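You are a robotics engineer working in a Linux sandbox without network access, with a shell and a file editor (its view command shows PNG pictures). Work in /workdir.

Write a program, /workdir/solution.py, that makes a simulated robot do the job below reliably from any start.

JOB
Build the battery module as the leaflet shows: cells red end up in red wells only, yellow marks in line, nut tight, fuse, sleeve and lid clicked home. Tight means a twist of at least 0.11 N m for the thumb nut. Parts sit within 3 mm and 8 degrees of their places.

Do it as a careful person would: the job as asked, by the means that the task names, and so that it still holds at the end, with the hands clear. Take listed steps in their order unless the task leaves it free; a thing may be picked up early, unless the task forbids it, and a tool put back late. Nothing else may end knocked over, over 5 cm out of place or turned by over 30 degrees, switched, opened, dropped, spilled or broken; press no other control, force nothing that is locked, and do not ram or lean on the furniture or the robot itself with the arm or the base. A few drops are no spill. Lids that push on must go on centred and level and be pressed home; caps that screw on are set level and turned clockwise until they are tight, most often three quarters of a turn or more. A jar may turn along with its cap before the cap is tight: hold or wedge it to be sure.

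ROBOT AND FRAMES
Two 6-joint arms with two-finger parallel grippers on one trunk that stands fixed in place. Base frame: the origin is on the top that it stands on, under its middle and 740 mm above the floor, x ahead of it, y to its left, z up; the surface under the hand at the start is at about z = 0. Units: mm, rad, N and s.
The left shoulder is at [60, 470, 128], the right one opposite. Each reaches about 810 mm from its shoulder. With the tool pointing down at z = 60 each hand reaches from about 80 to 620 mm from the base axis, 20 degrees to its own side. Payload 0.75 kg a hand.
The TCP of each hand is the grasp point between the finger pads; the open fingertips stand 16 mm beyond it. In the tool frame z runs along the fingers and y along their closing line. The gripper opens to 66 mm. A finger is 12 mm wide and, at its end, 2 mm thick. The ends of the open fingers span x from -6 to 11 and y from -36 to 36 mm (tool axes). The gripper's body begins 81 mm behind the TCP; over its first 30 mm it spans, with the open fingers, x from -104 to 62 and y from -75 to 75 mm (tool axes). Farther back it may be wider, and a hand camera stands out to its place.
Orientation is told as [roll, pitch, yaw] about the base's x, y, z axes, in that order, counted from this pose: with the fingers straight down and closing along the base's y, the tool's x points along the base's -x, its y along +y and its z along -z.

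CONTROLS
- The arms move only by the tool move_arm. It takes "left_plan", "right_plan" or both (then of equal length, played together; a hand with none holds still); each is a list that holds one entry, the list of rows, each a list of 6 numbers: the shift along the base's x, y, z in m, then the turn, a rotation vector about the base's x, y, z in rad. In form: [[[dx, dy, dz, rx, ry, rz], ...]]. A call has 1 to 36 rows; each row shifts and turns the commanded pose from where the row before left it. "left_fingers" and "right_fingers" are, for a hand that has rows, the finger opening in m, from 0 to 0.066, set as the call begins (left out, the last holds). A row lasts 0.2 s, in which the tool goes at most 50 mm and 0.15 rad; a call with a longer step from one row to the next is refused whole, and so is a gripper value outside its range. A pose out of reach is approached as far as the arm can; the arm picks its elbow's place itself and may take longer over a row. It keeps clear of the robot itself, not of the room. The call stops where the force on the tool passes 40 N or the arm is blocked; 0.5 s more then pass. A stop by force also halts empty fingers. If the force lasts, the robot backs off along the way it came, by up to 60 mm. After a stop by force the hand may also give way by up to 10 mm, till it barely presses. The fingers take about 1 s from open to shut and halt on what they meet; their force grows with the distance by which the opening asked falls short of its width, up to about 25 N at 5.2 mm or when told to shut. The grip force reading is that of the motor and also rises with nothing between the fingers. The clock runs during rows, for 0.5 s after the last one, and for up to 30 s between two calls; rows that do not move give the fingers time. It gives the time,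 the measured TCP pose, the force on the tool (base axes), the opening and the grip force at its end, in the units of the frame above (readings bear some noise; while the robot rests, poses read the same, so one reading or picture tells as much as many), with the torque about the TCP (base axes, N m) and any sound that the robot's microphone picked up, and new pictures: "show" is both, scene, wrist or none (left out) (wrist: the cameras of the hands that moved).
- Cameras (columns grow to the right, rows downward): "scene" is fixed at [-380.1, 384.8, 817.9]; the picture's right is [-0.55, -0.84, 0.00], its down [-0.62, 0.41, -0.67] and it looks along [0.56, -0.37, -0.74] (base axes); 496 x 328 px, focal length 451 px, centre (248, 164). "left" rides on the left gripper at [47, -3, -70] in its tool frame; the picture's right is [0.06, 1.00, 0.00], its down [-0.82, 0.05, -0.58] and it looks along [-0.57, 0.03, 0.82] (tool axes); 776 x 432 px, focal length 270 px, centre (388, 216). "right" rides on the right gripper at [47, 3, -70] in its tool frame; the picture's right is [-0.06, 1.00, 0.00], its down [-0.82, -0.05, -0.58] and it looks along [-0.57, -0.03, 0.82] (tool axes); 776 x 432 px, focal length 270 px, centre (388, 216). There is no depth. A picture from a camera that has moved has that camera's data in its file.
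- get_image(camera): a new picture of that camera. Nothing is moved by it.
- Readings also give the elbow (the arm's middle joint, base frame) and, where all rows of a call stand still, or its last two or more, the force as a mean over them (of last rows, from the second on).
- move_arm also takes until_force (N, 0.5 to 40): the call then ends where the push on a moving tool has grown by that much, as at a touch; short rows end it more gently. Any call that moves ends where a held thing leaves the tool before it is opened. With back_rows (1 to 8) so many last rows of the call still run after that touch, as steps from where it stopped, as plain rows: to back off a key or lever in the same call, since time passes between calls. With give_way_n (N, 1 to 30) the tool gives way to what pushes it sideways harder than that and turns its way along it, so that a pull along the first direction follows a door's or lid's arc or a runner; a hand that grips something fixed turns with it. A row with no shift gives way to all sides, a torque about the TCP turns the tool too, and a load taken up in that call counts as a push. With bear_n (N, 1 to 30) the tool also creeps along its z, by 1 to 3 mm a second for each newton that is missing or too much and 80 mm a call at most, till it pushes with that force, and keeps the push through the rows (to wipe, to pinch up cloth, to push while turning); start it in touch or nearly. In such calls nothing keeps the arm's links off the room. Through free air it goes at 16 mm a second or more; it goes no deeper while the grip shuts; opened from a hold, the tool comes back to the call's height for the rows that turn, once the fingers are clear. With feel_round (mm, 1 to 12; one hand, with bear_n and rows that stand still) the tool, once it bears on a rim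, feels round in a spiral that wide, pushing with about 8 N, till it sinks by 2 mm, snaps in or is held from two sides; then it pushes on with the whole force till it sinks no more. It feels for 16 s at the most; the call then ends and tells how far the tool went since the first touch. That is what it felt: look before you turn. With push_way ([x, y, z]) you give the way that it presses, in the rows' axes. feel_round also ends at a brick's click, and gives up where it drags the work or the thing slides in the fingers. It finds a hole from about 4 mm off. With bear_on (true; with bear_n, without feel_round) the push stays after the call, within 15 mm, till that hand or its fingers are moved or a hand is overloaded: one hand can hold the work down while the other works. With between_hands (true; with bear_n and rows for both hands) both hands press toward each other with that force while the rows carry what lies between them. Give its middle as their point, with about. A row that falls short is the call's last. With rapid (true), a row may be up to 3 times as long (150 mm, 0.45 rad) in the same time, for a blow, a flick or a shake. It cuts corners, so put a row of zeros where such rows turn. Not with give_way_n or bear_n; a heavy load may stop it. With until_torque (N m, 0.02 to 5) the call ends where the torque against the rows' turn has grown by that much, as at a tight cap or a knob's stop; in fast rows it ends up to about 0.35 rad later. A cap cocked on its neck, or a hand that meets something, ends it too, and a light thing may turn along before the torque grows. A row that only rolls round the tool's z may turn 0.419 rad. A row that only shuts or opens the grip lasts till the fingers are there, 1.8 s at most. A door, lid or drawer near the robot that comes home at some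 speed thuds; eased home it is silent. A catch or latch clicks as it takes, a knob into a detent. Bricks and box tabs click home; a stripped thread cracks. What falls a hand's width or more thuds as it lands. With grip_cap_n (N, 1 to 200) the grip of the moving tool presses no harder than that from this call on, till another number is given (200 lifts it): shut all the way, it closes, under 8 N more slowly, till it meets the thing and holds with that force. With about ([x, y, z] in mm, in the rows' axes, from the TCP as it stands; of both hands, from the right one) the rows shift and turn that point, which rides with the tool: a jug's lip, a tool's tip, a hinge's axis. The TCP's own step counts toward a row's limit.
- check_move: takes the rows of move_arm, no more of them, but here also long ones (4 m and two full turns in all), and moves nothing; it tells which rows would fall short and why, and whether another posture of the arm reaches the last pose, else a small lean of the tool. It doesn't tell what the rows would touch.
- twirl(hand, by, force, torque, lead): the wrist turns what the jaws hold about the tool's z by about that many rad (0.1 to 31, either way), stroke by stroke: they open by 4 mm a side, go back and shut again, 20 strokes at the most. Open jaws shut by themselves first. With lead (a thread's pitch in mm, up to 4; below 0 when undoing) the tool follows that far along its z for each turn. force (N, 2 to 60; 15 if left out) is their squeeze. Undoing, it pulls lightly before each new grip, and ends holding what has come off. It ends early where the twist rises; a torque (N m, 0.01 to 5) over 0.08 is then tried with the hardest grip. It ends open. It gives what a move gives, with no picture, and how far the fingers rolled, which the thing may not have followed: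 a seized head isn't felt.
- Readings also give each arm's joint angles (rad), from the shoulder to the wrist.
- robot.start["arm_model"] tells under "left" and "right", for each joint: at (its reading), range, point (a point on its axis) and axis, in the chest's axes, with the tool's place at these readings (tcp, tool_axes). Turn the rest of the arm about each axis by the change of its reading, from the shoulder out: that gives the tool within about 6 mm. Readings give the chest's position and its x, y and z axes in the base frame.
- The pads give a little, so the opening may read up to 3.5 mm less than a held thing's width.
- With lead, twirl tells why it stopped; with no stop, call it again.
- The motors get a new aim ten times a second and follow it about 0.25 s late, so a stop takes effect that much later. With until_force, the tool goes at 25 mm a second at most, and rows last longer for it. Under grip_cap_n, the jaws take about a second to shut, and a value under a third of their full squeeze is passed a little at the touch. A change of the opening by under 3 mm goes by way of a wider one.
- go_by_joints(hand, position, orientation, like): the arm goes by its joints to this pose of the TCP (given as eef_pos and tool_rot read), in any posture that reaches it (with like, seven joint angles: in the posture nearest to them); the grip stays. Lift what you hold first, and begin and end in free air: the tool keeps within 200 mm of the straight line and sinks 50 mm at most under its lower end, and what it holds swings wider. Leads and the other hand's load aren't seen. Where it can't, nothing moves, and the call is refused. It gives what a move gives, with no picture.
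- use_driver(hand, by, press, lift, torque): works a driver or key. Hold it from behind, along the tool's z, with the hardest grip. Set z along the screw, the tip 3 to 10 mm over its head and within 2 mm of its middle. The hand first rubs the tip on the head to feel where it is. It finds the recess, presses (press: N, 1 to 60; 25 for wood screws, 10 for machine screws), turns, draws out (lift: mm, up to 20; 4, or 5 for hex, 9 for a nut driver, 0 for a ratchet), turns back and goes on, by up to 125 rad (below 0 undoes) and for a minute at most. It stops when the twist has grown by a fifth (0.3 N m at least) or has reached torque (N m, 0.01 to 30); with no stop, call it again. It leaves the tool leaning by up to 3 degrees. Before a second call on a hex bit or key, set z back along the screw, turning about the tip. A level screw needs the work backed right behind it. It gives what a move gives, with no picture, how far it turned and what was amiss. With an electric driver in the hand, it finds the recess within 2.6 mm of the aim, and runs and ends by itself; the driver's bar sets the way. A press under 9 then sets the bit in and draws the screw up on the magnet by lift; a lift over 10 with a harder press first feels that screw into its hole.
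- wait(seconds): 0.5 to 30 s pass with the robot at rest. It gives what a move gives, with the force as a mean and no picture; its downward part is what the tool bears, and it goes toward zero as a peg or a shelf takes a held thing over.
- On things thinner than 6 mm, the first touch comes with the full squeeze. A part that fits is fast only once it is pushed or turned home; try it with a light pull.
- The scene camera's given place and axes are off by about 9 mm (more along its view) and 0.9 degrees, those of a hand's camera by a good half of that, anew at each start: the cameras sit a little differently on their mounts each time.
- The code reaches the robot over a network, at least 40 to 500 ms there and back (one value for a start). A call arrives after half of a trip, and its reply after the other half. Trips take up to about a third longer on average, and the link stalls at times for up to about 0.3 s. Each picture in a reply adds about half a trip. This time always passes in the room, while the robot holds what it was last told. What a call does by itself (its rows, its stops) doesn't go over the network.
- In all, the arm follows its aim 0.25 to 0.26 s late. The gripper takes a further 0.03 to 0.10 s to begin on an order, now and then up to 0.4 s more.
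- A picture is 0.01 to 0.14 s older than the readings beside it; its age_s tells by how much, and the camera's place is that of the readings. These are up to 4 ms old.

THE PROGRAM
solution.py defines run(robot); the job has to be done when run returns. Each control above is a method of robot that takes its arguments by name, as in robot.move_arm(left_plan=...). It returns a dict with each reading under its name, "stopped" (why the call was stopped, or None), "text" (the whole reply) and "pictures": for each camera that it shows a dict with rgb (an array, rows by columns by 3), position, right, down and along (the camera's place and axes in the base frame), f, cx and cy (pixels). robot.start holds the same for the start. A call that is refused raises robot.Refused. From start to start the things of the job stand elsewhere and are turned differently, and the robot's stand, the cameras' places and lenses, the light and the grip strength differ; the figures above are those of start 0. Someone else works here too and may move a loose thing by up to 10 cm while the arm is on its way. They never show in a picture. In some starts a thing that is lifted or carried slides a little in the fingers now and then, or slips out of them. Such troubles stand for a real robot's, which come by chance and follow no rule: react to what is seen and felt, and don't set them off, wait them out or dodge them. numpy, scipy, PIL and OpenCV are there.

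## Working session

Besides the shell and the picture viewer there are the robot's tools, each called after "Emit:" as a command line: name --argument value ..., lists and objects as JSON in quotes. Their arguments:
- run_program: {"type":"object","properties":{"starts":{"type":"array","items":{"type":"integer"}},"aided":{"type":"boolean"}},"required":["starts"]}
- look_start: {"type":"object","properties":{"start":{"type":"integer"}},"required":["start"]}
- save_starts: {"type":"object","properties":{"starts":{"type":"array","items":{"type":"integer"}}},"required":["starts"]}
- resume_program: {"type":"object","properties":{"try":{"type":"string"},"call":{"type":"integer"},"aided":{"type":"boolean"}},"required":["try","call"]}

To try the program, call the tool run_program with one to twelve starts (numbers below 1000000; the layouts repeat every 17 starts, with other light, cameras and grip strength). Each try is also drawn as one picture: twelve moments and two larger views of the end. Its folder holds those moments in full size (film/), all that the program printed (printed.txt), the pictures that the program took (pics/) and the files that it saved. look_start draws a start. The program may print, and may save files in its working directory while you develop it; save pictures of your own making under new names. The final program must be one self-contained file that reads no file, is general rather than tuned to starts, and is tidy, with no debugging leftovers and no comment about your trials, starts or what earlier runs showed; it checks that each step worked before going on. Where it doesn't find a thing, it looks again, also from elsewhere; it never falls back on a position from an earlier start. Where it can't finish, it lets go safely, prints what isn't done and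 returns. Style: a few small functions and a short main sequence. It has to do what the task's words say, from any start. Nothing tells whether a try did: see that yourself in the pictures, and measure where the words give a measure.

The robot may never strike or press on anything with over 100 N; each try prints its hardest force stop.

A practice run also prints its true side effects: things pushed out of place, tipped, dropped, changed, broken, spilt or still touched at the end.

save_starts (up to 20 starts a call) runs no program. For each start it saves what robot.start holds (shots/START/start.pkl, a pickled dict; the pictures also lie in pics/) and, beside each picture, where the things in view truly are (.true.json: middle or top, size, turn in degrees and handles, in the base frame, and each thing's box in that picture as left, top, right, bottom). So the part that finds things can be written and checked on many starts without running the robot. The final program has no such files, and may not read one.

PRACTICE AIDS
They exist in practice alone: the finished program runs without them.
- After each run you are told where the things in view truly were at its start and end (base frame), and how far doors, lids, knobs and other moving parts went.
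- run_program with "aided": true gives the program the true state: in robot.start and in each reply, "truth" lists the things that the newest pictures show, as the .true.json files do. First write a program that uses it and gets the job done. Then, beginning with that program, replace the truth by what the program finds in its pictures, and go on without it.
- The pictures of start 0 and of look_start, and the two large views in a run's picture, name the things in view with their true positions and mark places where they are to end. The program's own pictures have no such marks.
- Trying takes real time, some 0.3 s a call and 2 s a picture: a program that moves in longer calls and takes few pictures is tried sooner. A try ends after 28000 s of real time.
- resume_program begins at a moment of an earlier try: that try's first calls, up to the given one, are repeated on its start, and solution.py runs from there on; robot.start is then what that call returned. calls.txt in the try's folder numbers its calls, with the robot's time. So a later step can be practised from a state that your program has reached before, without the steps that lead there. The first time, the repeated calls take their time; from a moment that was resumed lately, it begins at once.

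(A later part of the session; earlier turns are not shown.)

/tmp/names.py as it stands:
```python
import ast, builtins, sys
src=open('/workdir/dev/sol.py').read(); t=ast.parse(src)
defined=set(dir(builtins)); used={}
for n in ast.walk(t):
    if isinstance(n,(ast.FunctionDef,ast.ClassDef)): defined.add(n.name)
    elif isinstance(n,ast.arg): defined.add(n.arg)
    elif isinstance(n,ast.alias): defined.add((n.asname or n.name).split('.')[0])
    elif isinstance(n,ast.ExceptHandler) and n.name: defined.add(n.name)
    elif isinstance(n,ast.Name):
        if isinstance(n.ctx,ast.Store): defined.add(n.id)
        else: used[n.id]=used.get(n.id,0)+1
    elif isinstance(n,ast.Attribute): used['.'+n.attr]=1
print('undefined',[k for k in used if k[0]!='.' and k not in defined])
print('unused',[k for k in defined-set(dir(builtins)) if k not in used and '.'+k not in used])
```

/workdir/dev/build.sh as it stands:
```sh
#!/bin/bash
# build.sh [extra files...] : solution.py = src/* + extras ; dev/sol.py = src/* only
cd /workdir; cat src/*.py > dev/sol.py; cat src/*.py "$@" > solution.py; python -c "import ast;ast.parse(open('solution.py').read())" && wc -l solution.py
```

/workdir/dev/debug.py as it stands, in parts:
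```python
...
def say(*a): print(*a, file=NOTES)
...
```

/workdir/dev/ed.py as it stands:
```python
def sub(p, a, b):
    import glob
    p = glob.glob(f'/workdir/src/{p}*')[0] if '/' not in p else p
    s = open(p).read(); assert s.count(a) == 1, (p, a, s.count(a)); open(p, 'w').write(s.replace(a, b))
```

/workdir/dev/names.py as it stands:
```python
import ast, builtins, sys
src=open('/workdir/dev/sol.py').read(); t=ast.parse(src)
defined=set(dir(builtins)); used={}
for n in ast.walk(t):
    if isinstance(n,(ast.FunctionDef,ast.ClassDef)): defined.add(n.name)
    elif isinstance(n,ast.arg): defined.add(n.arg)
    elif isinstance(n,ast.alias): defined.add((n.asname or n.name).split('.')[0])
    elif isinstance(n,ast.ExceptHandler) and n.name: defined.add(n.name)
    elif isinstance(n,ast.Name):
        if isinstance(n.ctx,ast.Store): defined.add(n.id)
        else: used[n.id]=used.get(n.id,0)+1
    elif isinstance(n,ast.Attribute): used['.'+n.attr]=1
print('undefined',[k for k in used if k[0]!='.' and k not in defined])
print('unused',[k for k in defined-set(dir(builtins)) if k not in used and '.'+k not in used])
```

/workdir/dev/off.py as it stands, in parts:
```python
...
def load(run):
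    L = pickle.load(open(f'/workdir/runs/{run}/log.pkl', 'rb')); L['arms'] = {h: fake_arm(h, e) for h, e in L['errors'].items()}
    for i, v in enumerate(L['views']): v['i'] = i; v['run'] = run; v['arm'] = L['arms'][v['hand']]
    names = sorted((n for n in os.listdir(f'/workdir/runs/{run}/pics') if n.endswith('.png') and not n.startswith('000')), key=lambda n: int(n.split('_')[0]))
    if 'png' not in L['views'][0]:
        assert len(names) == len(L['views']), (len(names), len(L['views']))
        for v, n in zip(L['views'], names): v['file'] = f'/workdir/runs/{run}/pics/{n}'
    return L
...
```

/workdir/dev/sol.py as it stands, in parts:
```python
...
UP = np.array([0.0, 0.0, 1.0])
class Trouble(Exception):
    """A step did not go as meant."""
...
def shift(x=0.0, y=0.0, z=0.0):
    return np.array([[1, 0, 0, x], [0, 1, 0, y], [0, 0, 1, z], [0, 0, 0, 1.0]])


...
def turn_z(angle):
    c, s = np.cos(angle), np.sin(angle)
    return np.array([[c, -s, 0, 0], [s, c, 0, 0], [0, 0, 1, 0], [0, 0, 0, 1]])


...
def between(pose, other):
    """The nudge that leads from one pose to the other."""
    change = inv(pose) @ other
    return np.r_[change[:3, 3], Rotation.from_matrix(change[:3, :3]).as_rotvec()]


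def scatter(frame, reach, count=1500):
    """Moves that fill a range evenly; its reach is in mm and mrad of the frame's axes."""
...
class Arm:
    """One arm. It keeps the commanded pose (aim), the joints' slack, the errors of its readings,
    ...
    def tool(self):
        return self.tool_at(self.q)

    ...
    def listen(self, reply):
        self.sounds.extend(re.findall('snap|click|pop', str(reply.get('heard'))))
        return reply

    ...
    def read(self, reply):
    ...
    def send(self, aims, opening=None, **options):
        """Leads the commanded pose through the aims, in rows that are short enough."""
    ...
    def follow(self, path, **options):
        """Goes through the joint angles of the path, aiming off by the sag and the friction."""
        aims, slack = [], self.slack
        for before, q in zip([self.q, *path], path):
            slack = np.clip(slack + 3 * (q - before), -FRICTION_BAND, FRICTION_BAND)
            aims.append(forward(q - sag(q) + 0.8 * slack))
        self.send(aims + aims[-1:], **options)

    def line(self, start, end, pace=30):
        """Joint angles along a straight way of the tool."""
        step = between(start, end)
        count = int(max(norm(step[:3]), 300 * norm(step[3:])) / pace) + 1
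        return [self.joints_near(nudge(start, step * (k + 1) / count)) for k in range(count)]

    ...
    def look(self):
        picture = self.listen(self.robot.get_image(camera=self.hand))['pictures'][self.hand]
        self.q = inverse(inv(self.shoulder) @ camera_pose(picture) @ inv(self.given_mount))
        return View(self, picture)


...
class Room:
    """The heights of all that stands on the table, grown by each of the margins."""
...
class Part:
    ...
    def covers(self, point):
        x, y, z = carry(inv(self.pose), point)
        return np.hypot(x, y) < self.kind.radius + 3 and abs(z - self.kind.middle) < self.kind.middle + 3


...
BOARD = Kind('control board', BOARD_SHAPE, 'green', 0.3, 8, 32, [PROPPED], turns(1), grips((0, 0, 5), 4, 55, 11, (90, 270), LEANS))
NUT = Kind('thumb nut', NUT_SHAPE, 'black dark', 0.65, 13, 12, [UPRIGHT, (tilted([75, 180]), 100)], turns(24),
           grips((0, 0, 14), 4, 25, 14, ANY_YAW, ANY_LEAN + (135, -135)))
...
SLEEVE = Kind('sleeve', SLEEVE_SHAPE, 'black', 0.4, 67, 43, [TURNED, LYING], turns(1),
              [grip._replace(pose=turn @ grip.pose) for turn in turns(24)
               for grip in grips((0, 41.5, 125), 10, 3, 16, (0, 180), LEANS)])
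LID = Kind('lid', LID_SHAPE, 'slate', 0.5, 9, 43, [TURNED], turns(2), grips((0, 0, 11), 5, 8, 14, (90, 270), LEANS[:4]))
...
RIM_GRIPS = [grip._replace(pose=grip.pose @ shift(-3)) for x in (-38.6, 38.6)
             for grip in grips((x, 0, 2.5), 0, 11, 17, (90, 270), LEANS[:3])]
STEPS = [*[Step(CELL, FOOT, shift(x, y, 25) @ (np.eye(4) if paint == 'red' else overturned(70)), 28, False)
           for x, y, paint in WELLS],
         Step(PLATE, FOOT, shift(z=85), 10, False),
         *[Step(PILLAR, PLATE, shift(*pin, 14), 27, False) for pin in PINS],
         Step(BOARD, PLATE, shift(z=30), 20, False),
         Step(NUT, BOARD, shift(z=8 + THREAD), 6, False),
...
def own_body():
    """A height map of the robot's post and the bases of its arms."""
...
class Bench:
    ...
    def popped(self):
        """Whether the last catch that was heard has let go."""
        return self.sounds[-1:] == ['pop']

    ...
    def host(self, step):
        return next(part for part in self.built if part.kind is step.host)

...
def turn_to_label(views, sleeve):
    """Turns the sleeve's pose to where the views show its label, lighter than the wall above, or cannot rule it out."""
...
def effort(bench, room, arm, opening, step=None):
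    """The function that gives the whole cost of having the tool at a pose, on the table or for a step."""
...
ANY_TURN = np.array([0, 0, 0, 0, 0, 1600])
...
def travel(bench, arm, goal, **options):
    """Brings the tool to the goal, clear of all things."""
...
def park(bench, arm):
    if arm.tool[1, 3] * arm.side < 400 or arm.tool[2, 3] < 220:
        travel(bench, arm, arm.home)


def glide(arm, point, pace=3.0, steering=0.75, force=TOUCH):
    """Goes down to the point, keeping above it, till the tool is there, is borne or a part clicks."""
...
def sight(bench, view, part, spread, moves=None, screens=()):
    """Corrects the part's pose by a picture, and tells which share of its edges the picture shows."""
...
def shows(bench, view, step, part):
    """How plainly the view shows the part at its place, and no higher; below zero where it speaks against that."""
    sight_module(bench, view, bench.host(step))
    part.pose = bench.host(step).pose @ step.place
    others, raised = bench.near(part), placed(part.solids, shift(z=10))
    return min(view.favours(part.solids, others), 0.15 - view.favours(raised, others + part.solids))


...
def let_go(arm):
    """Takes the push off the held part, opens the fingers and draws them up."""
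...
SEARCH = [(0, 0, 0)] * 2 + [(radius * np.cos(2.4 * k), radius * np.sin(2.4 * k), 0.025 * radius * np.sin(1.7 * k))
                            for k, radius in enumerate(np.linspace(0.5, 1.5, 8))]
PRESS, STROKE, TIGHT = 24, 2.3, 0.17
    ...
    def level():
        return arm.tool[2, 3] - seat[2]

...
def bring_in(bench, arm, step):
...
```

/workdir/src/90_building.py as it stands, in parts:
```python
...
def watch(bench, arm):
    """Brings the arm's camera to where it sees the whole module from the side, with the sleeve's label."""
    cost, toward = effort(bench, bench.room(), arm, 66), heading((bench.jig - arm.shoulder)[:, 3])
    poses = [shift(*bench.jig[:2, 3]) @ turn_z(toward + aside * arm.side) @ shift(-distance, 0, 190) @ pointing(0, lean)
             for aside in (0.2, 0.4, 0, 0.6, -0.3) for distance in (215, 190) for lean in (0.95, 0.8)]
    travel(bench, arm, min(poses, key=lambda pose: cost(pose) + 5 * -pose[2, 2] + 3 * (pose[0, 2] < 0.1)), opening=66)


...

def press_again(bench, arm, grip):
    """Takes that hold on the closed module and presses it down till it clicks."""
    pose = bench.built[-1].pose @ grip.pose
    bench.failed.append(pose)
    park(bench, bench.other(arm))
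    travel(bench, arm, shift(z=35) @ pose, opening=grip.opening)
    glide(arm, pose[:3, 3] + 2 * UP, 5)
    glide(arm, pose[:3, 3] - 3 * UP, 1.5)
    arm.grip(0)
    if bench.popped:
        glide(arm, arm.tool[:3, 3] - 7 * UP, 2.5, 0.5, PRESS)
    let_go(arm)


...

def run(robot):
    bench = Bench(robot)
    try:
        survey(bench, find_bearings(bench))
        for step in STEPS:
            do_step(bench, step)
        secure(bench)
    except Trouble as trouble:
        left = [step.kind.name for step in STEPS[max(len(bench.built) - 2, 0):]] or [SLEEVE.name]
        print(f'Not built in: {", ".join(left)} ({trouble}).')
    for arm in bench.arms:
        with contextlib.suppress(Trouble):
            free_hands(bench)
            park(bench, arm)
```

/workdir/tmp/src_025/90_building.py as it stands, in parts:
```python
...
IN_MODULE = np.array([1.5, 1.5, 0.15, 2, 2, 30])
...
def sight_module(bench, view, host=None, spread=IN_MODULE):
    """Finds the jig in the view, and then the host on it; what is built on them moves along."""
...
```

```bash
cd /workdir/dev && cat > a2.py <<'E'
import sys, pickle
for run in sys.argv[1:]:
    L = pickle.load(open(f'/workdir/runs/{run}/log.pkl', 'rb'))
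    print(run, [(v['call'], [(t['name'][7:10], t['yaw']) for t in v['truth'] if t['name'] in ('module sleeve', 'module lid')]) for v in L['views'][-2:]])
E
python a2.py $(ls ../runs | grep ^053_); cd ../runs/053_start76;  awk '/^== step 14/{p=1} p' notes.txt | grep -v ' fit ' | cut -c1-140 | tail -n 140 | head -32; ls film
```

```text
053_start76 [(676, [('sle', -90.0), ('lid', 89.0)]), (679, [('sle', -90.0), ('lid', 89.0)])]
053_start77 [(728, [('sle', -91.0), ('lid', -90.0)]), (732, [('sle', -91.0), ('lid', -90.0)])]
053_start78 [(706, [('sle', -90.0), ('lid', -91.0)]), (709, [('sle', -90.0), ('lid', -91.0)])]
053_start79 [(752, [('sle', -89.0), ('lid', -91.0)]), (755, [('sle', -89.0), ('lid', -90.0)])]
053_start80 [(766, [('sle', -89.0), ('lid', -90.0)]), (769, [('sle', -89.0), ('lid', -90.0)])]
053_start81 [(693, [('sle', -91.0), ('lid', 90.0)]), (696, [('sle', -91.0), ('lid', 90.0)])]
053_start82 [(749, [('sle', -89.0), ('lid', -90.0)]), (753, [('sle', -89.0), ('lid', -90.0)])]
053_start83 [(772, [('sle', -91.0), ('lid', -90.0)]), (775, [('sle', -91.0), ('lid', -91.0)])]
053_start84 [(748, [('sle', -90.0), ('lid', -90.0)]), (752, [('sle', -90.0), ('lid', -90.0)])]
053_start85 [(1054, [('sle', -82.0), ('lid', 49.0)]), (1073, [('sle', -82.0), ('lid', 49.0)])]
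053_start86 [(794, [('sle', -90.0), ('lid', 90.0)]), (798, [('sle', -90.0), ('lid', 90.0)])]
053_start87 [(746, [('sle', -91.0), ('lid', 91.0)]), (750, [('sle', -91.0), ('lid', 91.0)])]
  684 r glide      [280.3  -5.5 185.5  -0.8 -19.4  89.2] F [ 5.8 11.3  6. ] w 6.8  
  685 r glide      [281.5  -7.4 183.2  -1.  -19.5  89.1] F [4.5 9.6 4.4] w 6.8  
  686 r glide      [282.1  -7.1 181.   -1.1 -19.5  89.2] F [3.4 5.2 3.8] w 6.8  
  687 r glide      [282.3  -6.6 179.5  -1.3 -19.8  89. ] F [4.7 8.  9.7] w 6.8  
  688 r glide      [282.5  -6.5 179.2  -1.6 -20.3  89. ] F [ 3.3  4.2 10.4] w 6.8  
  689 r glide      [282.3  -6.6 179.   -1.8 -20.6  89. ] F [ 4.1  5.1 12.5] w 6.8  
  690 r glide      [282.4  -6.3 179.   -2.  -21.   88.9] F [ 3.5  2.2 14.7] w 6.8  
  691 r glide      [282.3  -6.1 178.9  -2.2 -21.5  89. ] F [ 3.8  2.7 16.5] w 6.8  
  692 r glide      [282.4  -6.1 178.   -2.4 -21.6  88.9] F [ 2.2 -0.4 17.5] w 6.8  {'heard': 'snap, pop'}
   level -0.0 offset [0 0] miss [ 1.4 -0. ] True
  693 r ease       [282.3  -6.1 178.   -2.4 -21.6  88.9] F [-0.9 -8.2 11.8] w 6.8  
  694 r ease       [282.   -6.1 178.   -2.2 -21.3  88.9] F [-1.1 -8.7  5.6] w 6.8  
  695 r ease       [281.9  -6.1 178.   -2.  -21.1  88.8] F [-3.  -9.5  4.9] w 6.8  
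  696 r ease       [281.7  -6.4 178.   -1.9 -21.   88.6] F [-1.6 -7.9  3.4] w 6.8  
  697 r grip       [281.7  -6.4 178.1  -1.9 -21.   88.6] F [-0.2 -1.1 -0.3] w 13.9  
  698 r let_go     [277.4 -10.3 196.1  -0.9 -18.9  89.3] F [-3.8 -8.6 -5.3] w 13.9  
  699 r let_go     [276.7 -10.1 224.4  -0.8 -19.   90. ] F [ -5.6 -12.1  -4.8] w 65.8  
truth [([284.0, 0.0, 173.0], 89.0, 1, [165.0, 181.0])]
  700 r travel     [240.3  -1.7 206.9  -1.  -15.3  89.3] F [ 0.6 -0.5  2.3] w 27.7  
  701 r glide      [244.2  -0.9 200.2  -0.7 -14.9  88.9] F [-1.7 -1.4  2.1] w 27.7  
  702 r glide      [244.6  -0.1 197.5  -0.7 -15.1  88.9] F [2.9 2.7 5.3] w 27.7  
  703 r glide      [244.4  -0.7 193.2  -0.7 -15.   88.8] F [2.5 4.1 4.6] w 27.7  
  704 r glide      [242.4  -0.6 187.6  -0.6 -14.8  88.8] F [3.8 5.4 4.2] w 27.7  
  705 r glide      [242.9  -0.1 183.3  -0.7 -15.   88.7] F [1.  3.9 3.4] w 27.7  
  706 r glide      [242.4  -0.9 177.4  -0.7 -14.9  88.7] F [1.8 5.1 3.6] w 27.7  
  707 r glide      [243.4   0.2 175.8  -0.9 -15.1  88.7] F [0.2 1.6 3.8] w 27.7  
  708 r glide      [243.3  -0.4 174.2  -0.8 -15.   88.6] F [0.9 2.4 4.2] w 27.7  
  709 r glide      [242.9  -0.5 173.4  -0.8 -15.   88.6] F [4.1 8.3 8.1] w 27.7  
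  710 r glide      [243.   -0.2 173.4  -0.8 -15.1  88.6] F [2.6 8.  9.1] w 27.5  
  711 r grip       [244.5   0.3 173.5  -0.7 -15.7  88.6] F [2.4 9.2 7.6] w 9.9  
  712 r glide      [244.2  -0.  173.5  -0.8 -16.2  88.5] F [ 4.4  7.9 10.2] w 9.7  
  713 r glide      [244.2   0.6 173.5  -0.9 -16.5  88.5] F [ 2.7  6.4 13.1] w 9.7  {'heard': 'snap'}
00_0s.png
01_41s.png
02_85s.png
03_144s.png
04_203s.png
05_285s.png
06_441s.png
07_616s.png
08_805s.png
09_948s.png
10_1106s.png
11_1245s.png
```

```bash
cd /workdir/dev && cat > a3.py <<'E'
import sys, pickle
L = pickle.load(open(f'/workdir/runs/053_start85/log.pkl', 'rb'))
for k, v in enumerate(L['views']):
    if k >= 148 and k < 178:
        print(k, v['call'], [(t['name'][-4:], t['centre'], t['yaw'], t['tilt']) for t in v['truth'] if t['name'] in ('pink fuse', 'control board')])
E
python a3.py; awk '/^== step 12/{p=1} p' ../runs/053_start85/notes.txt | grep -E '^  (87[6-9]|88[0-5]) ' | cut -c1-150; ls ../runs/053_start85/pics | sed -n '295,304p'
```

```text
148 694 [('oard', [233.0, -52.0, 123.0], -92.0, 0), ('fuse', [232.0, -80.0, 160.0], 88.0, 1)]
149 698 [('oard', [233.0, -52.0, 123.0], -92.0, 0), ('fuse', [232.0, -81.0, 149.0], 88.0, 1)]
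150 713 [('oard', [233.0, -56.0, 145.0], -93.0, 5), ('fuse', [232.0, -83.0, 157.0], 88.0, 2)]
151 717 [('oard', [235.0, -53.0, 138.0], -93.0, 6), ('fuse', [233.0, -81.0, 149.0], 88.0, 3)]
152 731 [('oard', [235.0, -57.0, 142.0], -94.0, 2), ('fuse', [233.0, -83.0, 156.0], 87.0, 6)]
153 735 [('oard', [234.0, -56.0, 135.0], -94.0, 2), ('fuse', [232.0, -82.0, 148.0], 87.0, 5)]
154 749 [('oard', [232.0, -56.0, 144.0], -90.0, 2), ('fuse', [232.0, -82.0, 157.0], 90.0, 5)]
155 753 [('oard', [233.0, -53.0, 136.0], -90.0, 2), ('fuse', [233.0, -80.0, 149.0], 90.0, 5)]
156 768 [('oard', [234.0, -56.0, 143.0], -92.0, 2), ('fuse', [233.0, -82.0, 156.0], 88.0, 5)]
157 770 [('oard', [234.0, -50.0, 142.0], -95.0, 1), ('fuse', [231.0, -76.0, 156.0], 85.0, 6)]
158 773 [('oard', [234.0, -50.0, 135.0], -95.0, 2), ('fuse', [232.0, -76.0, 149.0], 86.0, 5)]
159 787 [('oard', [235.0, -49.0, 144.0], -96.0, 1), ('fuse', [232.0, -75.0, 158.0], 84.0, 5)]
160 789 [('oard', [236.0, -47.0, 143.0], -97.0, 2), ('fuse', [233.0, -73.0, 156.0], 83.0, 4)]
161 792 [('oard', [236.0, -48.0, 136.0], -97.0, 2), ('fuse', [232.0, -74.0, 149.0], 82.0, 4)]
162 805 [('oard', [234.0, -49.0, 138.0], -95.0, 4), ('fuse', [232.0, -75.0, 155.0], 85.0, 6)]
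163 808 [('oard', [232.0, -48.0, 133.0], -94.0, 4), ('fuse', [230.0, -73.0, 150.0], 85.0, 6)]
164 823 [('oard', [233.0, -49.0, 142.0], -93.0, 1), ('fuse', [231.0, -75.0, 156.0], 86.0, 6)]
165 826 [('oard', [234.0, -48.0, 135.0], -93.0, 1), ('fuse', [233.0, -74.0, 149.0], 86.0, 5)]
166 840 [('oard', [235.0, -51.0, 141.0], -96.0, 1), ('fuse', [232.0, -76.0, 155.0], 83.0, 6)]
167 844 [('oard', [236.0, -46.0, 135.0], -96.0, 2), ('fuse', [233.0, -72.0, 149.0], 83.0, 5)]
168 858 [('oard', [235.0, -50.0, 142.0], -94.0, 3), ('fuse', [232.0, -75.0, 157.0], 83.0, 6)]
169 861 [('oard', [231.0, -47.0, 134.0], -94.0, 3), ('fuse', [228.0, -73.0, 149.0], 83.0, 6)]
170 877 [('oard', [229.0, -53.0, 135.0], -94.0, 4), ('fuse', [227.0, -79.0, 151.0], 83.0, 6)]
171 879 [('oard', [173.0, 102.0, 38.0], -90.0, 1), ('fuse', [172.0, 76.0, 53.0], 88.0, 6)]
172 891 [('oard', [177.0, 107.0, 37.0], -93.0, 0), ('fuse', [176.0, 81.0, 52.0], 85.0, 7)]
173 893 [('oard', [177.0, 107.0, 37.0], -93.0, 0), ('fuse', [176.0, 81.0, 52.0], 85.0, 7)]
174 899 [('oard', [176.0, 105.0, 59.0], -96.0, 7), ('fuse', [174.0, 80.0, 76.0], 83.0, 6)]
175 902 [('oard', [235.0, -47.0, 143.0], -94.0, 6), ('fuse', [233.0, -73.0, 160.0], 85.0, 5)]
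176 904 [('oard', [235.0, -47.0, 146.0], -94.0, 5), ('fuse', [233.0, -73.0, 162.0], 85.0, 3)]
177 908 [('oard', [236.0, -48.0, 128.0], -94.0, 4), ('fuse', [234.0, -74.0, 144.0], 85.0, 3)]
  876 r lift       [234.5 -77.  165.7  -2.6  -9.4  84.5] F [-1.2 -4.9 -5.2] w 13.0  
  878 r travel     [175.2  75.4  67.2  -2.8 -10.   89.4] F [-0.3 -2.9  3.1] w 13.0  
  880 r put_down   [177.3  82.1  64.7  -1.3 -12.4  88.9] F [-2.9 -9.3 18.2] w 13.1  
  881 r ease       [177.5  82.3  64.7  -1.2 -12.4  88.9] F [-0.7 -2.4 16.1] w 13.1  
  882 r ease       [176.8  81.3  64.3  -1.  -11.9  89. ] F [-4.1 -8.6  9.8] w 13.0  
  883 r ease       [176.6  80.7  64.2  -1.  -11.7  88.9] F [-2.9 -7.5  7.4] w 13.0  {'heard': 'snap'}
  884 r ease       [176.6  80.2  64.1  -0.9 -11.5  88.9] F [-3.4 -7.1  6.1] w 13.0  
  885 r ease       [176.2  79.2  64.1  -0.9 -11.2  88.9] F [-3.1 -6.7  4. ] w 13.0  
587_right.json
587_right.png
591_right.json
591_right.png
593_right.json
593_right.png
600_right.json
600_right.png
602_right.json
602_right.png
```

```bash
cd /workdir/dev && cat > /tmp/e5.py <<'E'
from ed import sub
sub('90', '''def lower(arm, step, seat, stop):
    """Lowers the held part to stop mm above its seat, or presses it till it clicks; tells whether it got there."""
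''', '''def press_home(arm, seat):
    """Presses the held part till it clicks. A fuse or lid that sticks just short of that is rocked to all sides."""
    clicks, eased = arm.clicks, arm.aim
    for x, y, _ in SEARCH[1:]:
        glide(arm, seat + (2 * x, 2 * y, -7), 4, 0.5, PRESS)
        if arm.clicks > clicks or arm.tool[2, 3] > seat[2] + NEARLY_HOME or arm.load.kind is SLEEVE:
            break
        arm.send([eased] * 3)


def lower(arm, step, seat, stop):
    """Lowers the held part to stop mm above its seat, or presses it home; tells whether it got there."""
''')
sub('90', '''            glide(arm, seat - 7 * UP, 4, 0.5, PRESS)
        else:''', '''            press_home(arm, seat)
        else:''')
sub('90', '''    return arm.clicks > clicks if step.clicks else level() < min(max(stop, 0) + 3.8, step.entry - 1.5)
''', '''    deep_enough = level() < min(max(stop, 0) + NEARLY_HOME, step.entry - 1.5)
    return arm.clicks > clicks or deep_enough and not (step.clicks and step.kind is SLEEVE)
''')
sub('90', '''PRESS, STROKE, TIGHT = 24, 2.3, 0.17
''', '''PRESS, NEARLY_HOME, STROKE, TIGHT, ASKEW = 24, 3.8, 2.3, 0.17, 0.08
''')
sub('90', '''    step = plan.step._replace(place=inv(host.pose) @ plan.goal)
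    if part.kind is not NUT or not part.covers(plan.goal[:3, 3]):
        bring_in(bench, arm, step)
''', '''    step, clicks = plan.step._replace(place=inv(host.pose) @ plan.goal), arm.clicks
    if step.host is not BOARD or not part.covers(plan.goal[:3, 3]):
        bring_in(bench, arm, step)
    elif step.clicks:
        press_home(arm, arm.tool[:3, 3])
''')
sub('90', '''        done = part.kind is LID or (not bench.popped if step.clicks else shows(bench, arm.look(), step, part) > 0)
''', '''        caught = arm.clicks > clicks and (part.kind is LID or not bench.popped)
        done = caught if step.clicks else shows(bench, arm.look(), step, part) > 0
''')
E
PYTHONPATH=. python3 /tmp/e5.py; cat mkresume.py; cat ../tmp/resume.py | cut -c1-200 | tail -30; cat ../tmp/exp.py | head -40
```

```text
"""mkresume.py RUN:STEP[:k] ... : writes tmp/resume.py, which goes on from the k-th plan of that step"""
import sys,pickle,base64,zlib
S={}
for a in sys.argv[1:]:
    r,st,*k=a.split(':'); L=pickle.load(open(f'/workdir/runs/{r}/log.pkl','rb'))
    s=[s for s in L['states'] if s['step']==int(st)][int(k[0]) if k else 0]
    clock=float(open(f'/workdir/runs/{r}/calls.txt').read().split('\n')[s['call']-1].split()[1]); S[clock]=s; print(r,'call',s['call'],clock)
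open('/workdir/tmp/resume.py','w').write(f'''
import base64, zlib
SAVED = pickle.loads(zlib.decompress(base64.b64decode({base64.b64encode(zlib.compress(pickle.dumps(S)))!r})))
def bench_init(self, robot):
    s = SAVED[min(SAVED, key=lambda c: abs(c - robot.start['clock']))]
    start = dict(robot.wait(seconds=0.5)); start['pictures'] = {{h: dict(position=[0, 0, 0], right=[1, 0, 0], down=[0, 1, 0], along=[0, 0, 1]) for h in ('left', 'right')}}
    robot.start = start; BENCH.append(self); _bench(self, robot); kinds = {{k.name: k for k in globals().values() if isinstance(k, Kind)}}
    for a, t in zip(self.arms, s['arms']): a.aim, a.slack, a.given_mount = t['aim'], t['slack'], t['given_mount']; a.assume(t['errors'])
    self.table, self.fixed, self.bare = np.float32(cv2.imdecode(s['table'], -1)), np.float32(cv2.imdecode(s['fixed'], -1)), cv2.imdecode(s['bare'], -1)
    self.jig, self.failed = s['jig'], s['failed']; self.loose, self.built = ([Part(kinds[n], p) for n, p in s[k]] for k in ('loose', 'built'))
Bench.__init__ = bench_init
def find_bearings(bench): return None
_survey2, _do2, COUNT = survey, do_step, [0]
def survey(bench, views, lost=None):
    if views: _survey2(bench, views, lost)
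def do_step(bench, step):
    COUNT[0] += 1
    if COUNT[0] > len(bench.built) - 2 and COUNT[0] <= LAST + 1: _do2(bench, step)
LAST = 14
''')

import base64, zlib
SAVED = pickle.loads(zlib.decompress(base64.b64decode(b'eJzsvXdYk2m3L2yXKr0oSAlNEAFROpLQE7qhC4gRECkC0hEEHROkCiEo0kQUkQ6CSBOCwQI2HDoIOEEsIN2hKO3cTxIUZ5w5s8+e7zrnu/bLH7y5n9V+q94reR1ybstlrj0bN0A/Z5P36CPw
def bench_init(self, robot):
    s = SAVED[min(SAVED, key=lambda c: abs(c - robot.start['clock']))]
    start = dict(robot.wait(seconds=0.5)); start['pictures'] = {h: dict(position=[0, 0, 0], right=[1, 0, 0], down=[0, 1, 0], along=[0, 0, 1]) for h in ('left', 'right')}
    robot.start = start; BENCH.append(self); _bench(self, robot); kinds = {k.name: k for k in globals().values() if isinstance(k, Kind)}
    for a, t in zip(self.arms, s['arms']): a.aim, a.slack, a.given_mount = t['aim'], t['slack'], t['given_mount']; a.assume(t['errors'])
    self.table, self.fixed, self.bare = np.float32(cv2.imdecode(s['table'], -1)), np.float32(cv2.imdecode(s['fixed'], -1)), cv2.imdecode(s['bare'], -1)
    self.jig, self.failed = s['jig'], s['failed']; self.loose, self.built = ([Part(kinds[n], p) for n, p in s[k]] for k in ('loose', 'built'))
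Bench.__init__ = bench_init
def find_bearings(bench): return None
_survey2, _do2, COUNT = survey, do_step, [0]
def survey(bench, views, lost=None):
    if views: _survey2(bench, views, lost)
def do_step(bench, step):
    COUNT[0] += 1
    if COUNT[0] > len(bench.built) - 2 and COUNT[0] <= LAST + 1: _do2(bench, step)
LAST = 14
def tr(arm, text):
    r = arm.robot.get_image(camera='scene'); t = {t['name']: t for t in r['truth']}; say(text, [(t[k]['centre'], t[k]['yaw']) for k in ('module sleeve', 'module lid')]); return t
_secure = secure; SIZE = [2]
def press(arm):
    clicks, force = arm.clicks, 0
    while arm.clicks == clicks and force < PRESS:
        arm.bear(SIZE[0]); force += SIZE[0]
    say('press', SIZE[0], force, round(arm.upthrust, 1), arm.reply.get('heard'))
    arm.bear(-force)
def secure(bench):
    _secure(bench); arm = bench.arms[1]; tr(arm, 'secured')
    for size in SIZES:
        grip = min(LID.grips, key=lambda g: strain(arm, bench.built[-1].pose @ g.pose, 30)); pose = bench.built[-1].pose @ grip.pose
        park(bench, bench.other(arm)); travel(bench, arm, shift(z=25) @ pose, opening=grip.opening); glide(arm, pose[:3, 3], 8); arm.grip(0)
        f = 0
        while not bench.popped and f < 24: arm.bear(-3); f += 3
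        arm.bear(f); say('pulled', f, bench.popped)
        if bench.popped:
            SIZE[0] = size; press(arm); SIZE[0] = 2
        let_go(arm); _secure(bench)
    tr(arm, 'end')
STEP_BUDGET = 600; SIZES = (8, 24, 2, 8, 24, 2, 8, 24)
```

```bash
cd /workdir/dev && python3 - <<'E'
p='/workdir/src/90_building.py'; s=open(p).read()
a=s.index('def press_again'); b=s.index('def run(robot)')
s=s[:a]+'''def skews(bench):
    """By how much the sleeve and the lid are seen to be turned from their places."""
    arm, sleeve, lid = bench.nearer_arm, *bench.built[-2:]
    park(bench, bench.other(arm))
    watch(bench, arm)
    view = arm.look()
    turn_to_label([view], sleeve)
    sight_module(bench, view, sleeve)
    sight(bench, view, lid, IN_MODULE * [1, 1, 1, 1, 1, 5], scatter(lid.pose, ANY_TURN / 4, 30))
    return [np.arctan(np.tan(between(bench.built[0].pose, part.pose)[5])) for part in (sleeve, lid)]


def set_right(bench, holds, angle):
    """Takes one of the holds on the closed module, turns it by the angle, and presses it if a catch has let go."""
    lid, room = bench.built[-1].pose, Room(own_body())
    arm, grip = min(itertools.product(bench.arms, holds),
                    key=lambda choice: effort(bench, room, choice[0], 0)(lid @ choice[1].pose))
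    pose = lid @ grip.pose
    bench.failed.append(pose)
    park(bench, bench.other(arm))
    travel(bench, arm, shift(z=35) @ pose, opening=grip.opening)
    glide(arm, pose[:3, 3] + 2 * UP, 5)
    glide(arm, pose[:3, 3] - 3 * UP, 1.5)
    arm.grip(0)
    if abs(angle) > ASKEW:
        arm.follow(arm.line(arm.tool, lid @ turn_z(angle) @ inv(lid) @ arm.tool, 4))
    if bench.popped:
        glide(arm, arm.tool[:3, 3] - 7 * UP, 2.5, 0.5, PRESS)
    let_go(arm)


def secure(bench):
    """The lid's click may jolt the sleeve off its catch; then it is pressed home again, and both are set straight."""
    for _ in range(9):
        with contextlib.suppress(Trouble):
            of_sleeve, of_lid = skews(bench)
            if bench.popped or abs(of_sleeve) > ASKEW:
                set_right(bench, RIM_GRIPS, -of_sleeve)
            elif abs(of_lid) > ASKEW:
                set_right(bench, LID.grips, -of_lid)
            else:
                return
    raise Trouble('it does not stay straight on its catch')


'''+s[b:]
open(p,'w').write(s)
E
cat > /tmp/e6.py <<'E'
from ed import sub
sub('55', '''    def other(self, arm):''', '''    @property
    def nearer_arm(self):
        return self.arms[int(self.jig[1, 3] < 0)]

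    def other(self, arm):''')
sub('85', "bench.arms[int(bench.jig[1, 3] < 0)]", "bench.nearer_arm")
E
PYTHONPATH=. python3 /tmp/e6.py
cat > ../tmp/exp.py <<'E'
def tr(text):
    r = BENCH[0].arms[0].listen(BENCH[0].arms[0].robot.get_image(camera='scene')); t = {t['name']: t for t in r['truth']}; say('TR', text, [(t[k]['centre'], t[k]['yaw']) for k in ('module sleeve', 'module lid') if k in t], BENCH[0].sounds[-3:]); return t
_secure, _skews = secure, skews
def skews(bench):
    s = _skews(bench); tr(f'skews {np.degrees(s)}'); return s
def secure(bench):
    _secure(bench)
    for holds, angle in ((RIM_GRIPS, 0.22), (LID.grips, -0.22)):
        say('TR force', angle); set_right(bench, holds, angle); _secure(bench)
STEP_BUDGET = 600
E
cd .. && python3 dev/mkresume.py 053_start76:14 053_start85:12 028_start55:14 && dev/build.sh dev/debug.py tmp/resume.py tmp/exp.py && python3 dev/names.py
```

```text
053_start76 call 660 1032.2
053_start85 call 678 1279.8
028_start55 call 713 1120.8
1831 solution.py
undefined []
unused ['_']
```

Emit:
resume_program --try "028_start55" --call 713 --aided true

```text
start 55: the program ran to its end; ended at 1706 s after 445 calls; force stops 0; side effects: none; picture: runs/054_start55/film.png
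truly, at the start (base frame, mm): battery cell middle [114.0, 324.0, 35.0], turned 66.0 degrees; battery cell middle [345.0, 283.0, 43.0], turned -110.0 degrees; battery cell middle [411.0, 312.0, 43.0], turned -110.0 degrees; battery cell middle [328.0, 236.0, 43.0], turned -110.0 degrees; battery cell middle [377.0, 218.0, 43.0], turned -110.0 degrees; battery cell middle [178.0, 83.0, 35.0], turned 96.0 degrees; battery cell middle [394.0, 265.0, 43.0], turned -110.0 degrees; link plate middle [248.0, -146.0, 25.0], turned -2.0 degrees; contact pillar middle [368.0, -396.0, 8.0], turned 122.0 degrees; control board middle [486.0, -256.0, 23.0], turned -48.0 degrees; thumb nut middle [163.0, 12.0, 10.0], turned -96.0 degrees; module sleeve middle [407.0, -108.0, 68.0], turned -7.0 degrees; module lid middle [494.0, -255.0, 8.0], turned -146.0 degrees; module foot middle [281.0, 0.0, 31.0], turned -90.0 degrees; cell board middle [361.0, 250.0, 11.0], turned -110.0 degrees; parts board middle [260.0, -295.0, 8.0], turned -90.0 degrees
truly, at the end (base frame, mm): module sleeve middle [285.0, 0.0, 93.0], turned -84.0 degrees; module lid middle [296.0, 5.0, 167.0], turned -44.0 degrees; parts board middle [260.0, -295.0, 8.0], turned -90.0 degrees; cell board middle [358.0, 252.0, 11.0], turned -109.0 degrees; ring binder middle [660.0, -600.0, 159.0], turned -88.0 degrees; pencil middle [693.0, -444.0, 89.0], turned -29.0 degrees; pen middle [696.0, -475.0, 75.0], turned 29.0 degrees
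Not built in: sleeve (it does not stay straight on its catch).
```

```bash
cd /workdir/runs/054_start55; grep -E "^TR|heard|fit LID" notes.txt | sed -n '6,90p' | cut -c1-170
```

```text
    v4 fit LID 0.66 n52 [292.2   0.7 177.7  -0.3  -0.    0.4] d [-0.   0.   0.   1.  -1.5 -0. ]
    v5 fit LID 0.74 n58 [291.9   1.5 166.9  -0.5   0.    0.3] d [ 0.  -0.1  0.  -2.3  2.1 -2.2]
  29 r glide      [292.6  -0.8 173.9  -0.9 -16.   90.8] F [ 2.4  1.6 17.4] w 7.0  {'heard': 'snap, pop'}
    v6 fit LID 0.55 n43 [291.7   4.  153.6  -0.1  -0.    0.8] d [  0.4  -0.2   0.    0.    0.  -30.1]
TR skews [-0.7  0.6] [([285.0, 0.0, 94.0], -89.0), ([285.0, 0.0, 162.0], -90.0)] ['snap', 'pop']
  52 r glide      [254.1   2.1 172.7  -0.7 -15.8  90.8] F [ 3.7  7.4 11.7] w 10.0  {'heard': 'snap'}
    v7 fit LID 0.75 n60 [290.4   4.3 153.4  -0.   -0.1   3.5] d [-0.4 -0.6  0.  -0.3 -0.2 34.7]
TR skews [-0.1  3.2] [([285.0, 0.0, 93.0], -89.0), ([285.0, 0.0, 161.0], -90.0)] ['snap', 'pop', 'snap']
TR force 0.22
  73 l grip       [253.6   3.7 174.3   0.5 -16.2 -87.4] F [-1.6  2.4  4.7] w 9.8  {'heard': 'pop'}
    v8 fit LID 0.54 n42 [291.8   3.8 153.3  -0.1  -0.1   4.4] d [  0.8  -0.4   0.1   0.1   0.2 -17.1]
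TR skews [-1.1  4.1] [([285.0, 0.0, 93.0], -90.0), ([286.0, 0.0, 162.0], -83.0)] ['pop', 'snap', 'pop']
    v9 fit LID 0.43 n34 [291.4   4.3 153.4  -0.1  -0.2   7.3] d [-0.5 -0.3  0.  -0.1  0.1 31.7]
TR skews [-0.2  6.9] [([285.0, 0.0, 93.0], -89.0), ([286.0, 0.0, 162.0], -70.0)] ['pop', 'snap', 'pop']
    v10 fit LID 0.48 n40 [291.    4.6 153.4  -0.2  -0.2  10.8] d [-0.6 -0.4 -0.   0.   0.1 48.7]
TR skews [ 0.6 10.5] [([285.0, 0.0, 93.0], -89.0), ([285.0, 0.0, 162.0], -67.0)] ['pop', 'snap', 'pop']
    v11 fit LID 0.46 n37 [291.6   5.1 153.5  -0.2  -0.1  15.6] d [ 0.4 -0.1  0.  -0.1  0.2 80. ]
TR skews [ 0.8 15.3] [([285.0, 0.0, 93.0], -90.0), ([285.0, 0.0, 162.0], -74.0)] ['pop', 'snap', 'pop']
    v12 fit LID 0.65 n55 [292.5   5.3 153.4  -0.2  -0.1  36.3] d [  1.1  -0.    0.   -0.1   0.1 351.2]
TR skews [ 1.4 36. ] [([285.0, 0.0, 93.0], -89.0), ([288.0, -1.0, 164.0], -54.0)] ['pop', 'snap', 'pop']
    v13 fit LID 0.51 n47 [294.    7.3 153.4  -0.2  -0.1  33.3] d [  2.6   0.5  -0.    0.2  -0.  -62.6]
TR skews [ 1.8 32.8] [([285.0, 0.0, 93.0], -88.0), ([290.0, 0.0, 165.0], -59.0)] ['pop', 'snap', 'pop']
    v14 fit LID 0.47 n45 [295.6   6.8 153.3  -0.2  -0.1  36.1] d [ 0.7 -0.8  0.   0.3 -0.2 34.7]
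TR skews [ 2.8 35.8] [([285.0, 0.0, 93.0], -87.0), ([292.0, 1.0, 165.0], -56.0)] ['pop', 'snap', 'pop']
    v15 fit LID 0.52 n48 [296.    6.6 153.3  -0.2  -0.1  37.8] d [ 0.3 -0.7  0.  -0.1  0.  29.6]
TR skews [ 2.7 37.4] [([285.0, 0.0, 93.0], -87.0), ([293.0, 1.0, 165.0], -53.0)] ['pop', 'snap', 'pop']
    v16 fit LID 0.36 n34 [296.5   7.2 153.3  -0.2  -0.1  33.4] d [  1.    0.2  -0.    0.4   0.1 -89.4]
TR skews [ 3.5 33.1] [([285.0, 0.0, 93.0], -86.0), ([292.0, 0.0, 165.0], -62.0)] ['pop', 'snap', 'pop']
TROUBLE 444 it does not stay straight on its catch
```

```bash
cd /workdir/dev; python3 - <<'E'
p='/workdir/src/90_building.py'; s=open(p).read()
a=s.index('def skews'); b=s.index('def run(robot)')
s=s[:a]+'''def press_again(bench, holds):
    """Takes the easiest of the holds on the closed module and presses it down till it clicks."""
    lid, room = bench.built[-1].pose, Room(own_body())
    arm, grip = min(itertools.product(bench.arms, holds),
                    key=lambda choice: effort(bench, room, choice[0], 0)(lid @ choice[1].pose))
    pose, clicks = lid @ grip.pose, arm.clicks
    bench.failed.append(pose)
    park(bench, bench.other(arm))
    travel(bench, arm, shift(z=35) @ pose, opening=grip.opening)
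    glide(arm, pose[:3, 3] + 2 * UP, 5)
    glide(arm, pose[:3, 3] - 3 * UP, 1.5)
    arm.grip(0)
    if arm.clicks == clicks:
        glide(arm, arm.tool[:3, 3] - 7 * UP, 2.5, 0.5, PRESS)
    let_go(arm)


def secure(bench):
    """The lid's click may jolt the sleeve off its catch, and the other way round; they are pressed home in turn."""
    catches = sum(step.clicks for step in STEPS)
    for holds in [RIM_GRIPS, LID.grips] * 5:
        if bench.catches < catches:
            with contextlib.suppress(Trouble):
                press_again(bench, holds)
    if bench.catches < catches:
        raise Trouble('a catch has let go')


'''+s[b:]
open(p,'w').write(s)
E
cat > /tmp/e6.py <<'E'
from ed import sub
sub('55', '''    @property
    def nearer_arm(self):
        return self.arms[int(self.jig[1, 3] < 0)]

''', '')
sub('85', "bench.nearer_arm", "bench.arms[int(bench.jig[1, 3] < 0)]")
sub('55', '''    def popped(self):
        """Whether the last catch that was heard has let go."""
        return self.sounds[-1:] == ['pop']
''', '''    def catches(self):
        """How many catches hold, by what has been heard."""
        return len(self.sounds) - 2 * self.sounds.count('pop')
''')
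sub('90', '''    step, clicks = plan.step._replace(place=inv(host.pose) @ plan.goal), arm.clicks
''', '''    step, clicks, catches = plan.step._replace(place=inv(host.pose) @ plan.goal), arm.clicks, bench.catches
''')
sub('90', '''arm.clicks > clicks and (part.kind is LID or not bench.popped)''', '''arm.clicks > clicks if part.kind is LID else bench.catches > catches''')
E
PYTHONPATH=. python3 /tmp/e6.py; cd ..; awk '/^TR force/{p=1} p' runs/054_start55/notes.txt | head -22 | cut -c1-130; grep -B8 -A6 "^  52 r" runs/054_start55/notes.txt | cut -c1-130;  grep -ho "'heard': '[^']*'" runs/0[2-5]*/notes.txt | sort | uniq -c
```

```text
TR force 0.22
  62 l travel     [251.6   3.3 210.9   0.3 -15.6 -86.6] F [-5.6 11.2 -4.4] w 28.0  
  63 l glide      [251.9   2.4 208.1   0.5 -15.8 -86.6] F [ 2.3 -5.   2.5] w 28.0  
  64 l glide      [251.8   3.2 203.3   0.3 -15.6 -86.7] F [ 2.5 -6.3  3.7] w 28.0  
  65 l glide      [251.8   3.1 198.    0.4 -15.6 -86.7] F [ 3.3 -6.1  4.4] w 28.0  
  66 l glide      [251.6   3.8 192.4   0.4 -15.4 -86.5] F [ 3.5 -6.9  2.7] w 28.0  
  67 l glide      [251.9   3.2 187.4   0.4 -15.7 -86.4] F [ 3.  -5.8  3.1] w 28.0  
  68 l glide      [251.7   3.1 182.9   0.5 -15.7 -86.5] F [ 2.9 -5.5  3.7] w 28.0  
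  69 l glide      [251.4   3.  178.1   0.5 -15.9 -87.3] F [ 1.2 -4.4  3. ] w 28.0  
  70 l glide      [251.4   3.4 174.2   0.5 -15.9 -87.4] F [ 1.6 -5.4  5.4] w 28.0  
  71 l glide      [251.6   2.9 174.2   0.5 -15.9 -87.4] F [ 2.5 -4.   8.2] w 27.8  
  72 l glide      [251.6   3.  174.1   0.5 -16.2 -87.4] F [ 2.7 -5.8  9.3] w 27.8  
  73 l grip       [253.6   3.7 174.3   0.5 -16.2 -87.4] F [-1.6  2.4  4.7] w 9.8  {'heard': 'pop'}
  74 l set_right  [255.3  -4.6 177.9   0.5 -16.6 -75. ] F [-4.1 11.9 -3.9] w 9.8  
  75 l glide      [255.   -4.8 176.7   0.6 -16.8 -75.1] F [ 3.9 -7.4  4.4] w 9.8  
  76 l glide      [255.1  -4.8 175.6   0.6 -16.8 -75.2] F [ 3.3 -8.9  6.7] w 9.8  
  77 l glide      [255.1  -5.  175.4   0.7 -17.2 -75.3] F [ 1.6 -7.4  9.1] w 9.8  
  78 l glide      [255.2  -5.1 175.1   0.7 -17.5 -75.4] F [ 1.7 -5.7  9.6] w 9.8  
  79 l glide      [255.1  -4.9 174.8   0.8 -17.9 -75.5] F [ 1. -6. 11.] w 9.8  
  80 l glide      [255.1  -4.8 174.7   0.8 -18.1 -75.5] F [ 1.4 -4.8 12.5] w 9.8  
  81 l glide      [255.   -4.7 174.6   0.7 -18.4 -75.5] F [ 0.2 -3.2 12.9] w 9.8  
  82 l glide      [255.   -4.8 174.6   0.7 -18.7 -75.5] F [-0.6 -1.2 15.4] w 9.8  
  44 r glide      [254.1   2.2 188.6  -0.1 -15.2  90.8] F [1.5 2.5 4.8] w 28.0  
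  45 r glide      [253.    1.6 181.7   0.  -15.   90.7] F [3.4 4.9 3.8] w 28.0  
  46 r glide      [253.4   2.3 177.3  -0.1 -15.2  90.6] F [1.6 2.3 4.5] w 28.0  
  47 r glide      [253.2   2.  173.9  -0.1 -15.1  90.6] F [3.9 3.9 4.6] w 28.0  
  48 r glide      [253.3   2.7 173.9  -0.2 -15.3  90.6] F [2.9 4.  5.9] w 28.0  
  49 r glide      [252.2   3.3 172.9  -0.2 -15.5  90.7] F [3.9 7.9 7.7] w 28.0  
  50 r glide      [252.1   3.4 172.8  -0.2 -15.6  90.9] F [3.3 8.7 9. ] w 28.0  
  51 r grip       [254.2   2.3 172.7  -0.5 -15.5  90.8] F [1.7 5.3 7.8] w 10.0  
  52 r glide      [254.1   2.1 172.7  -0.7 -15.8  90.8] F [ 3.7  7.4 11.7] w 10.0  {'heard': 'snap'}
  53 r ease       [254.1   2.1 172.7  -0.7 -15.8  90.8] F [0.5 2.  5. ] w 10.0  
  54 r ease       [253.6   1.7 173.   -0.7 -15.6  90.8] F [-0.8 -2.   2.3] w 10.0  
  55 r grip       [250.9   1.9 172.7  -0.  -15.6  90.9] F [-0.1 -1.4  2. ] w 18.0  
  56 r let_go     [251.1  -1.8 192.6   0.2 -14.2  90.8] F [ -4.5 -11.1  -4.7] w 18.0  
  57 r let_go     [250.5  -1.4 220.    0.1 -14.4  90.9] F [ -5.1 -13.1  -5.4] w 66.0  
  58 r travel     [ 300.5 -450.7  248.6    0.3  -16.9    0. ] F [5.4 2.  4. ] w 66.0  
     17 'heard': 'pop'
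    185 'heard': 'snap'
     35 'heard': 'snap, pop'
      1 'heard': 'thud'
```

```bash
cd /workdir && cat > tmp/exp.py <<'E'
def tr(text):
    r = BENCH[0].arms[0].listen(BENCH[0].arms[0].robot.get_image(camera='scene')); t = {t['name']: t for t in r['truth']}; say('TR', text, [(t[k]['centre'], t[k]['yaw']) for k in ('module sleeve', 'module lid') if k in t], BENCH[0].catches); return t
_secure, _press_again, _grip, CAP = secure, press_again, Arm.grip, [6]
def press_again(bench, holds):
    def grip(self, opening, **o): _grip(self, opening, grip_cap_n=CAP[0] if holds is RIM_GRIPS else 200, **o)
    Arm.grip = grip; _press_again(bench, holds); tr(f'pressed {"rim" if holds is RIM_GRIPS else "bar"} {CAP}')
def secure(bench):
    global PRESS
    bench.sounds[:0] = ['snap', 'snap']; tr('first')
    _secure(bench)
    for cap in (6, 6, 6, 6, 200, 200, 200, 200):
        bench.failed = bench.failed[:-3]
        CAP[0], PRESS = cap, 14; press_again(bench, RIM_GRIPS); CAP[0], PRESS = 6, 24; _secure(bench)
STEP_BUDGET = 450
E
dev/build.sh dev/debug.py tmp/resume.py tmp/exp.py && python3 dev/names.py
```

```text
1814 solution.py
undefined []
unused ['ASKEW', '_']
```

Emit:
resume_program --try "028_start55" --call 713 --aided true

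```text
start 55: the program ran to its end; ended at 1713 s after 451 calls; force stops 0; side effects: mod lid is still touched; picture: runs/055_start55/film.png
truly, at the start (base frame, mm): battery cell middle [114.0, 324.0, 35.0], turned 66.0 degrees; battery cell middle [345.0, 283.0, 43.0], turned -110.0 degrees; battery cell middle [411.0, 312.0, 43.0], turned -110.0 degrees; battery cell middle [328.0, 236.0, 43.0], turned -110.0 degrees; battery cell middle [377.0, 218.0, 43.0], turned -110.0 degrees; battery cell middle [178.0, 83.0, 35.0], turned 96.0 degrees; battery cell middle [394.0, 265.0, 43.0], turned -110.0 degrees; link plate middle [248.0, -146.0, 25.0], turned -2.0 degrees; contact pillar middle [368.0, -396.0, 8.0], turned 122.0 degrees; control board middle [486.0, -256.0, 23.0], turned -48.0 degrees; thumb nut middle [163.0, 12.0, 10.0], turned -96.0 degrees; module sleeve middle [407.0, -108.0, 68.0], turned -7.0 degrees; module lid middle [494.0, -255.0, 8.0], turned -146.0 degrees; module foot middle [281.0, 0.0, 31.0], turned -90.0 degrees; cell board middle [361.0, 250.0, 11.0], turned -110.0 degrees; parts board middle [260.0, -295.0, 8.0], turned -90.0 degrees
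truly, at the end (base frame, mm): link plate middle [285.0, 0.0, 110.0], turned -90.0 degrees; control board middle [284.0, 0.0, 122.0], turned -92.0 degrees; thumb nut middle [285.0, 0.0, 133.0], turned -133.0 degrees; pink fuse middle [284.0, -27.0, 135.0], turned -94.0 degrees; module sleeve middle [285.0, 0.0, 92.0], turned -89.0 degrees; module lid middle [285.0, 0.0, 161.0], turned -90.0 degrees; module foot middle [281.0, 0.0, 30.0], turned -90.0 degrees; parts board middle [260.0, -295.0, 8.0], turned -90.0 degrees; cell board middle [358.0, 252.0, 11.0], turned -109.0 degrees; leaflet middle [613.0, 155.0, 133.0], turned -95.0 degrees; ring binder middle [660.0, -600.0, 159.0], turned -88.0 degrees; pencil middle [693.0, -444.0, 89.0], turned -29.0 degrees; pen middle [696.0, -475.0, 75.0], turned 29.0 degrees
call budget spent in step 14
```

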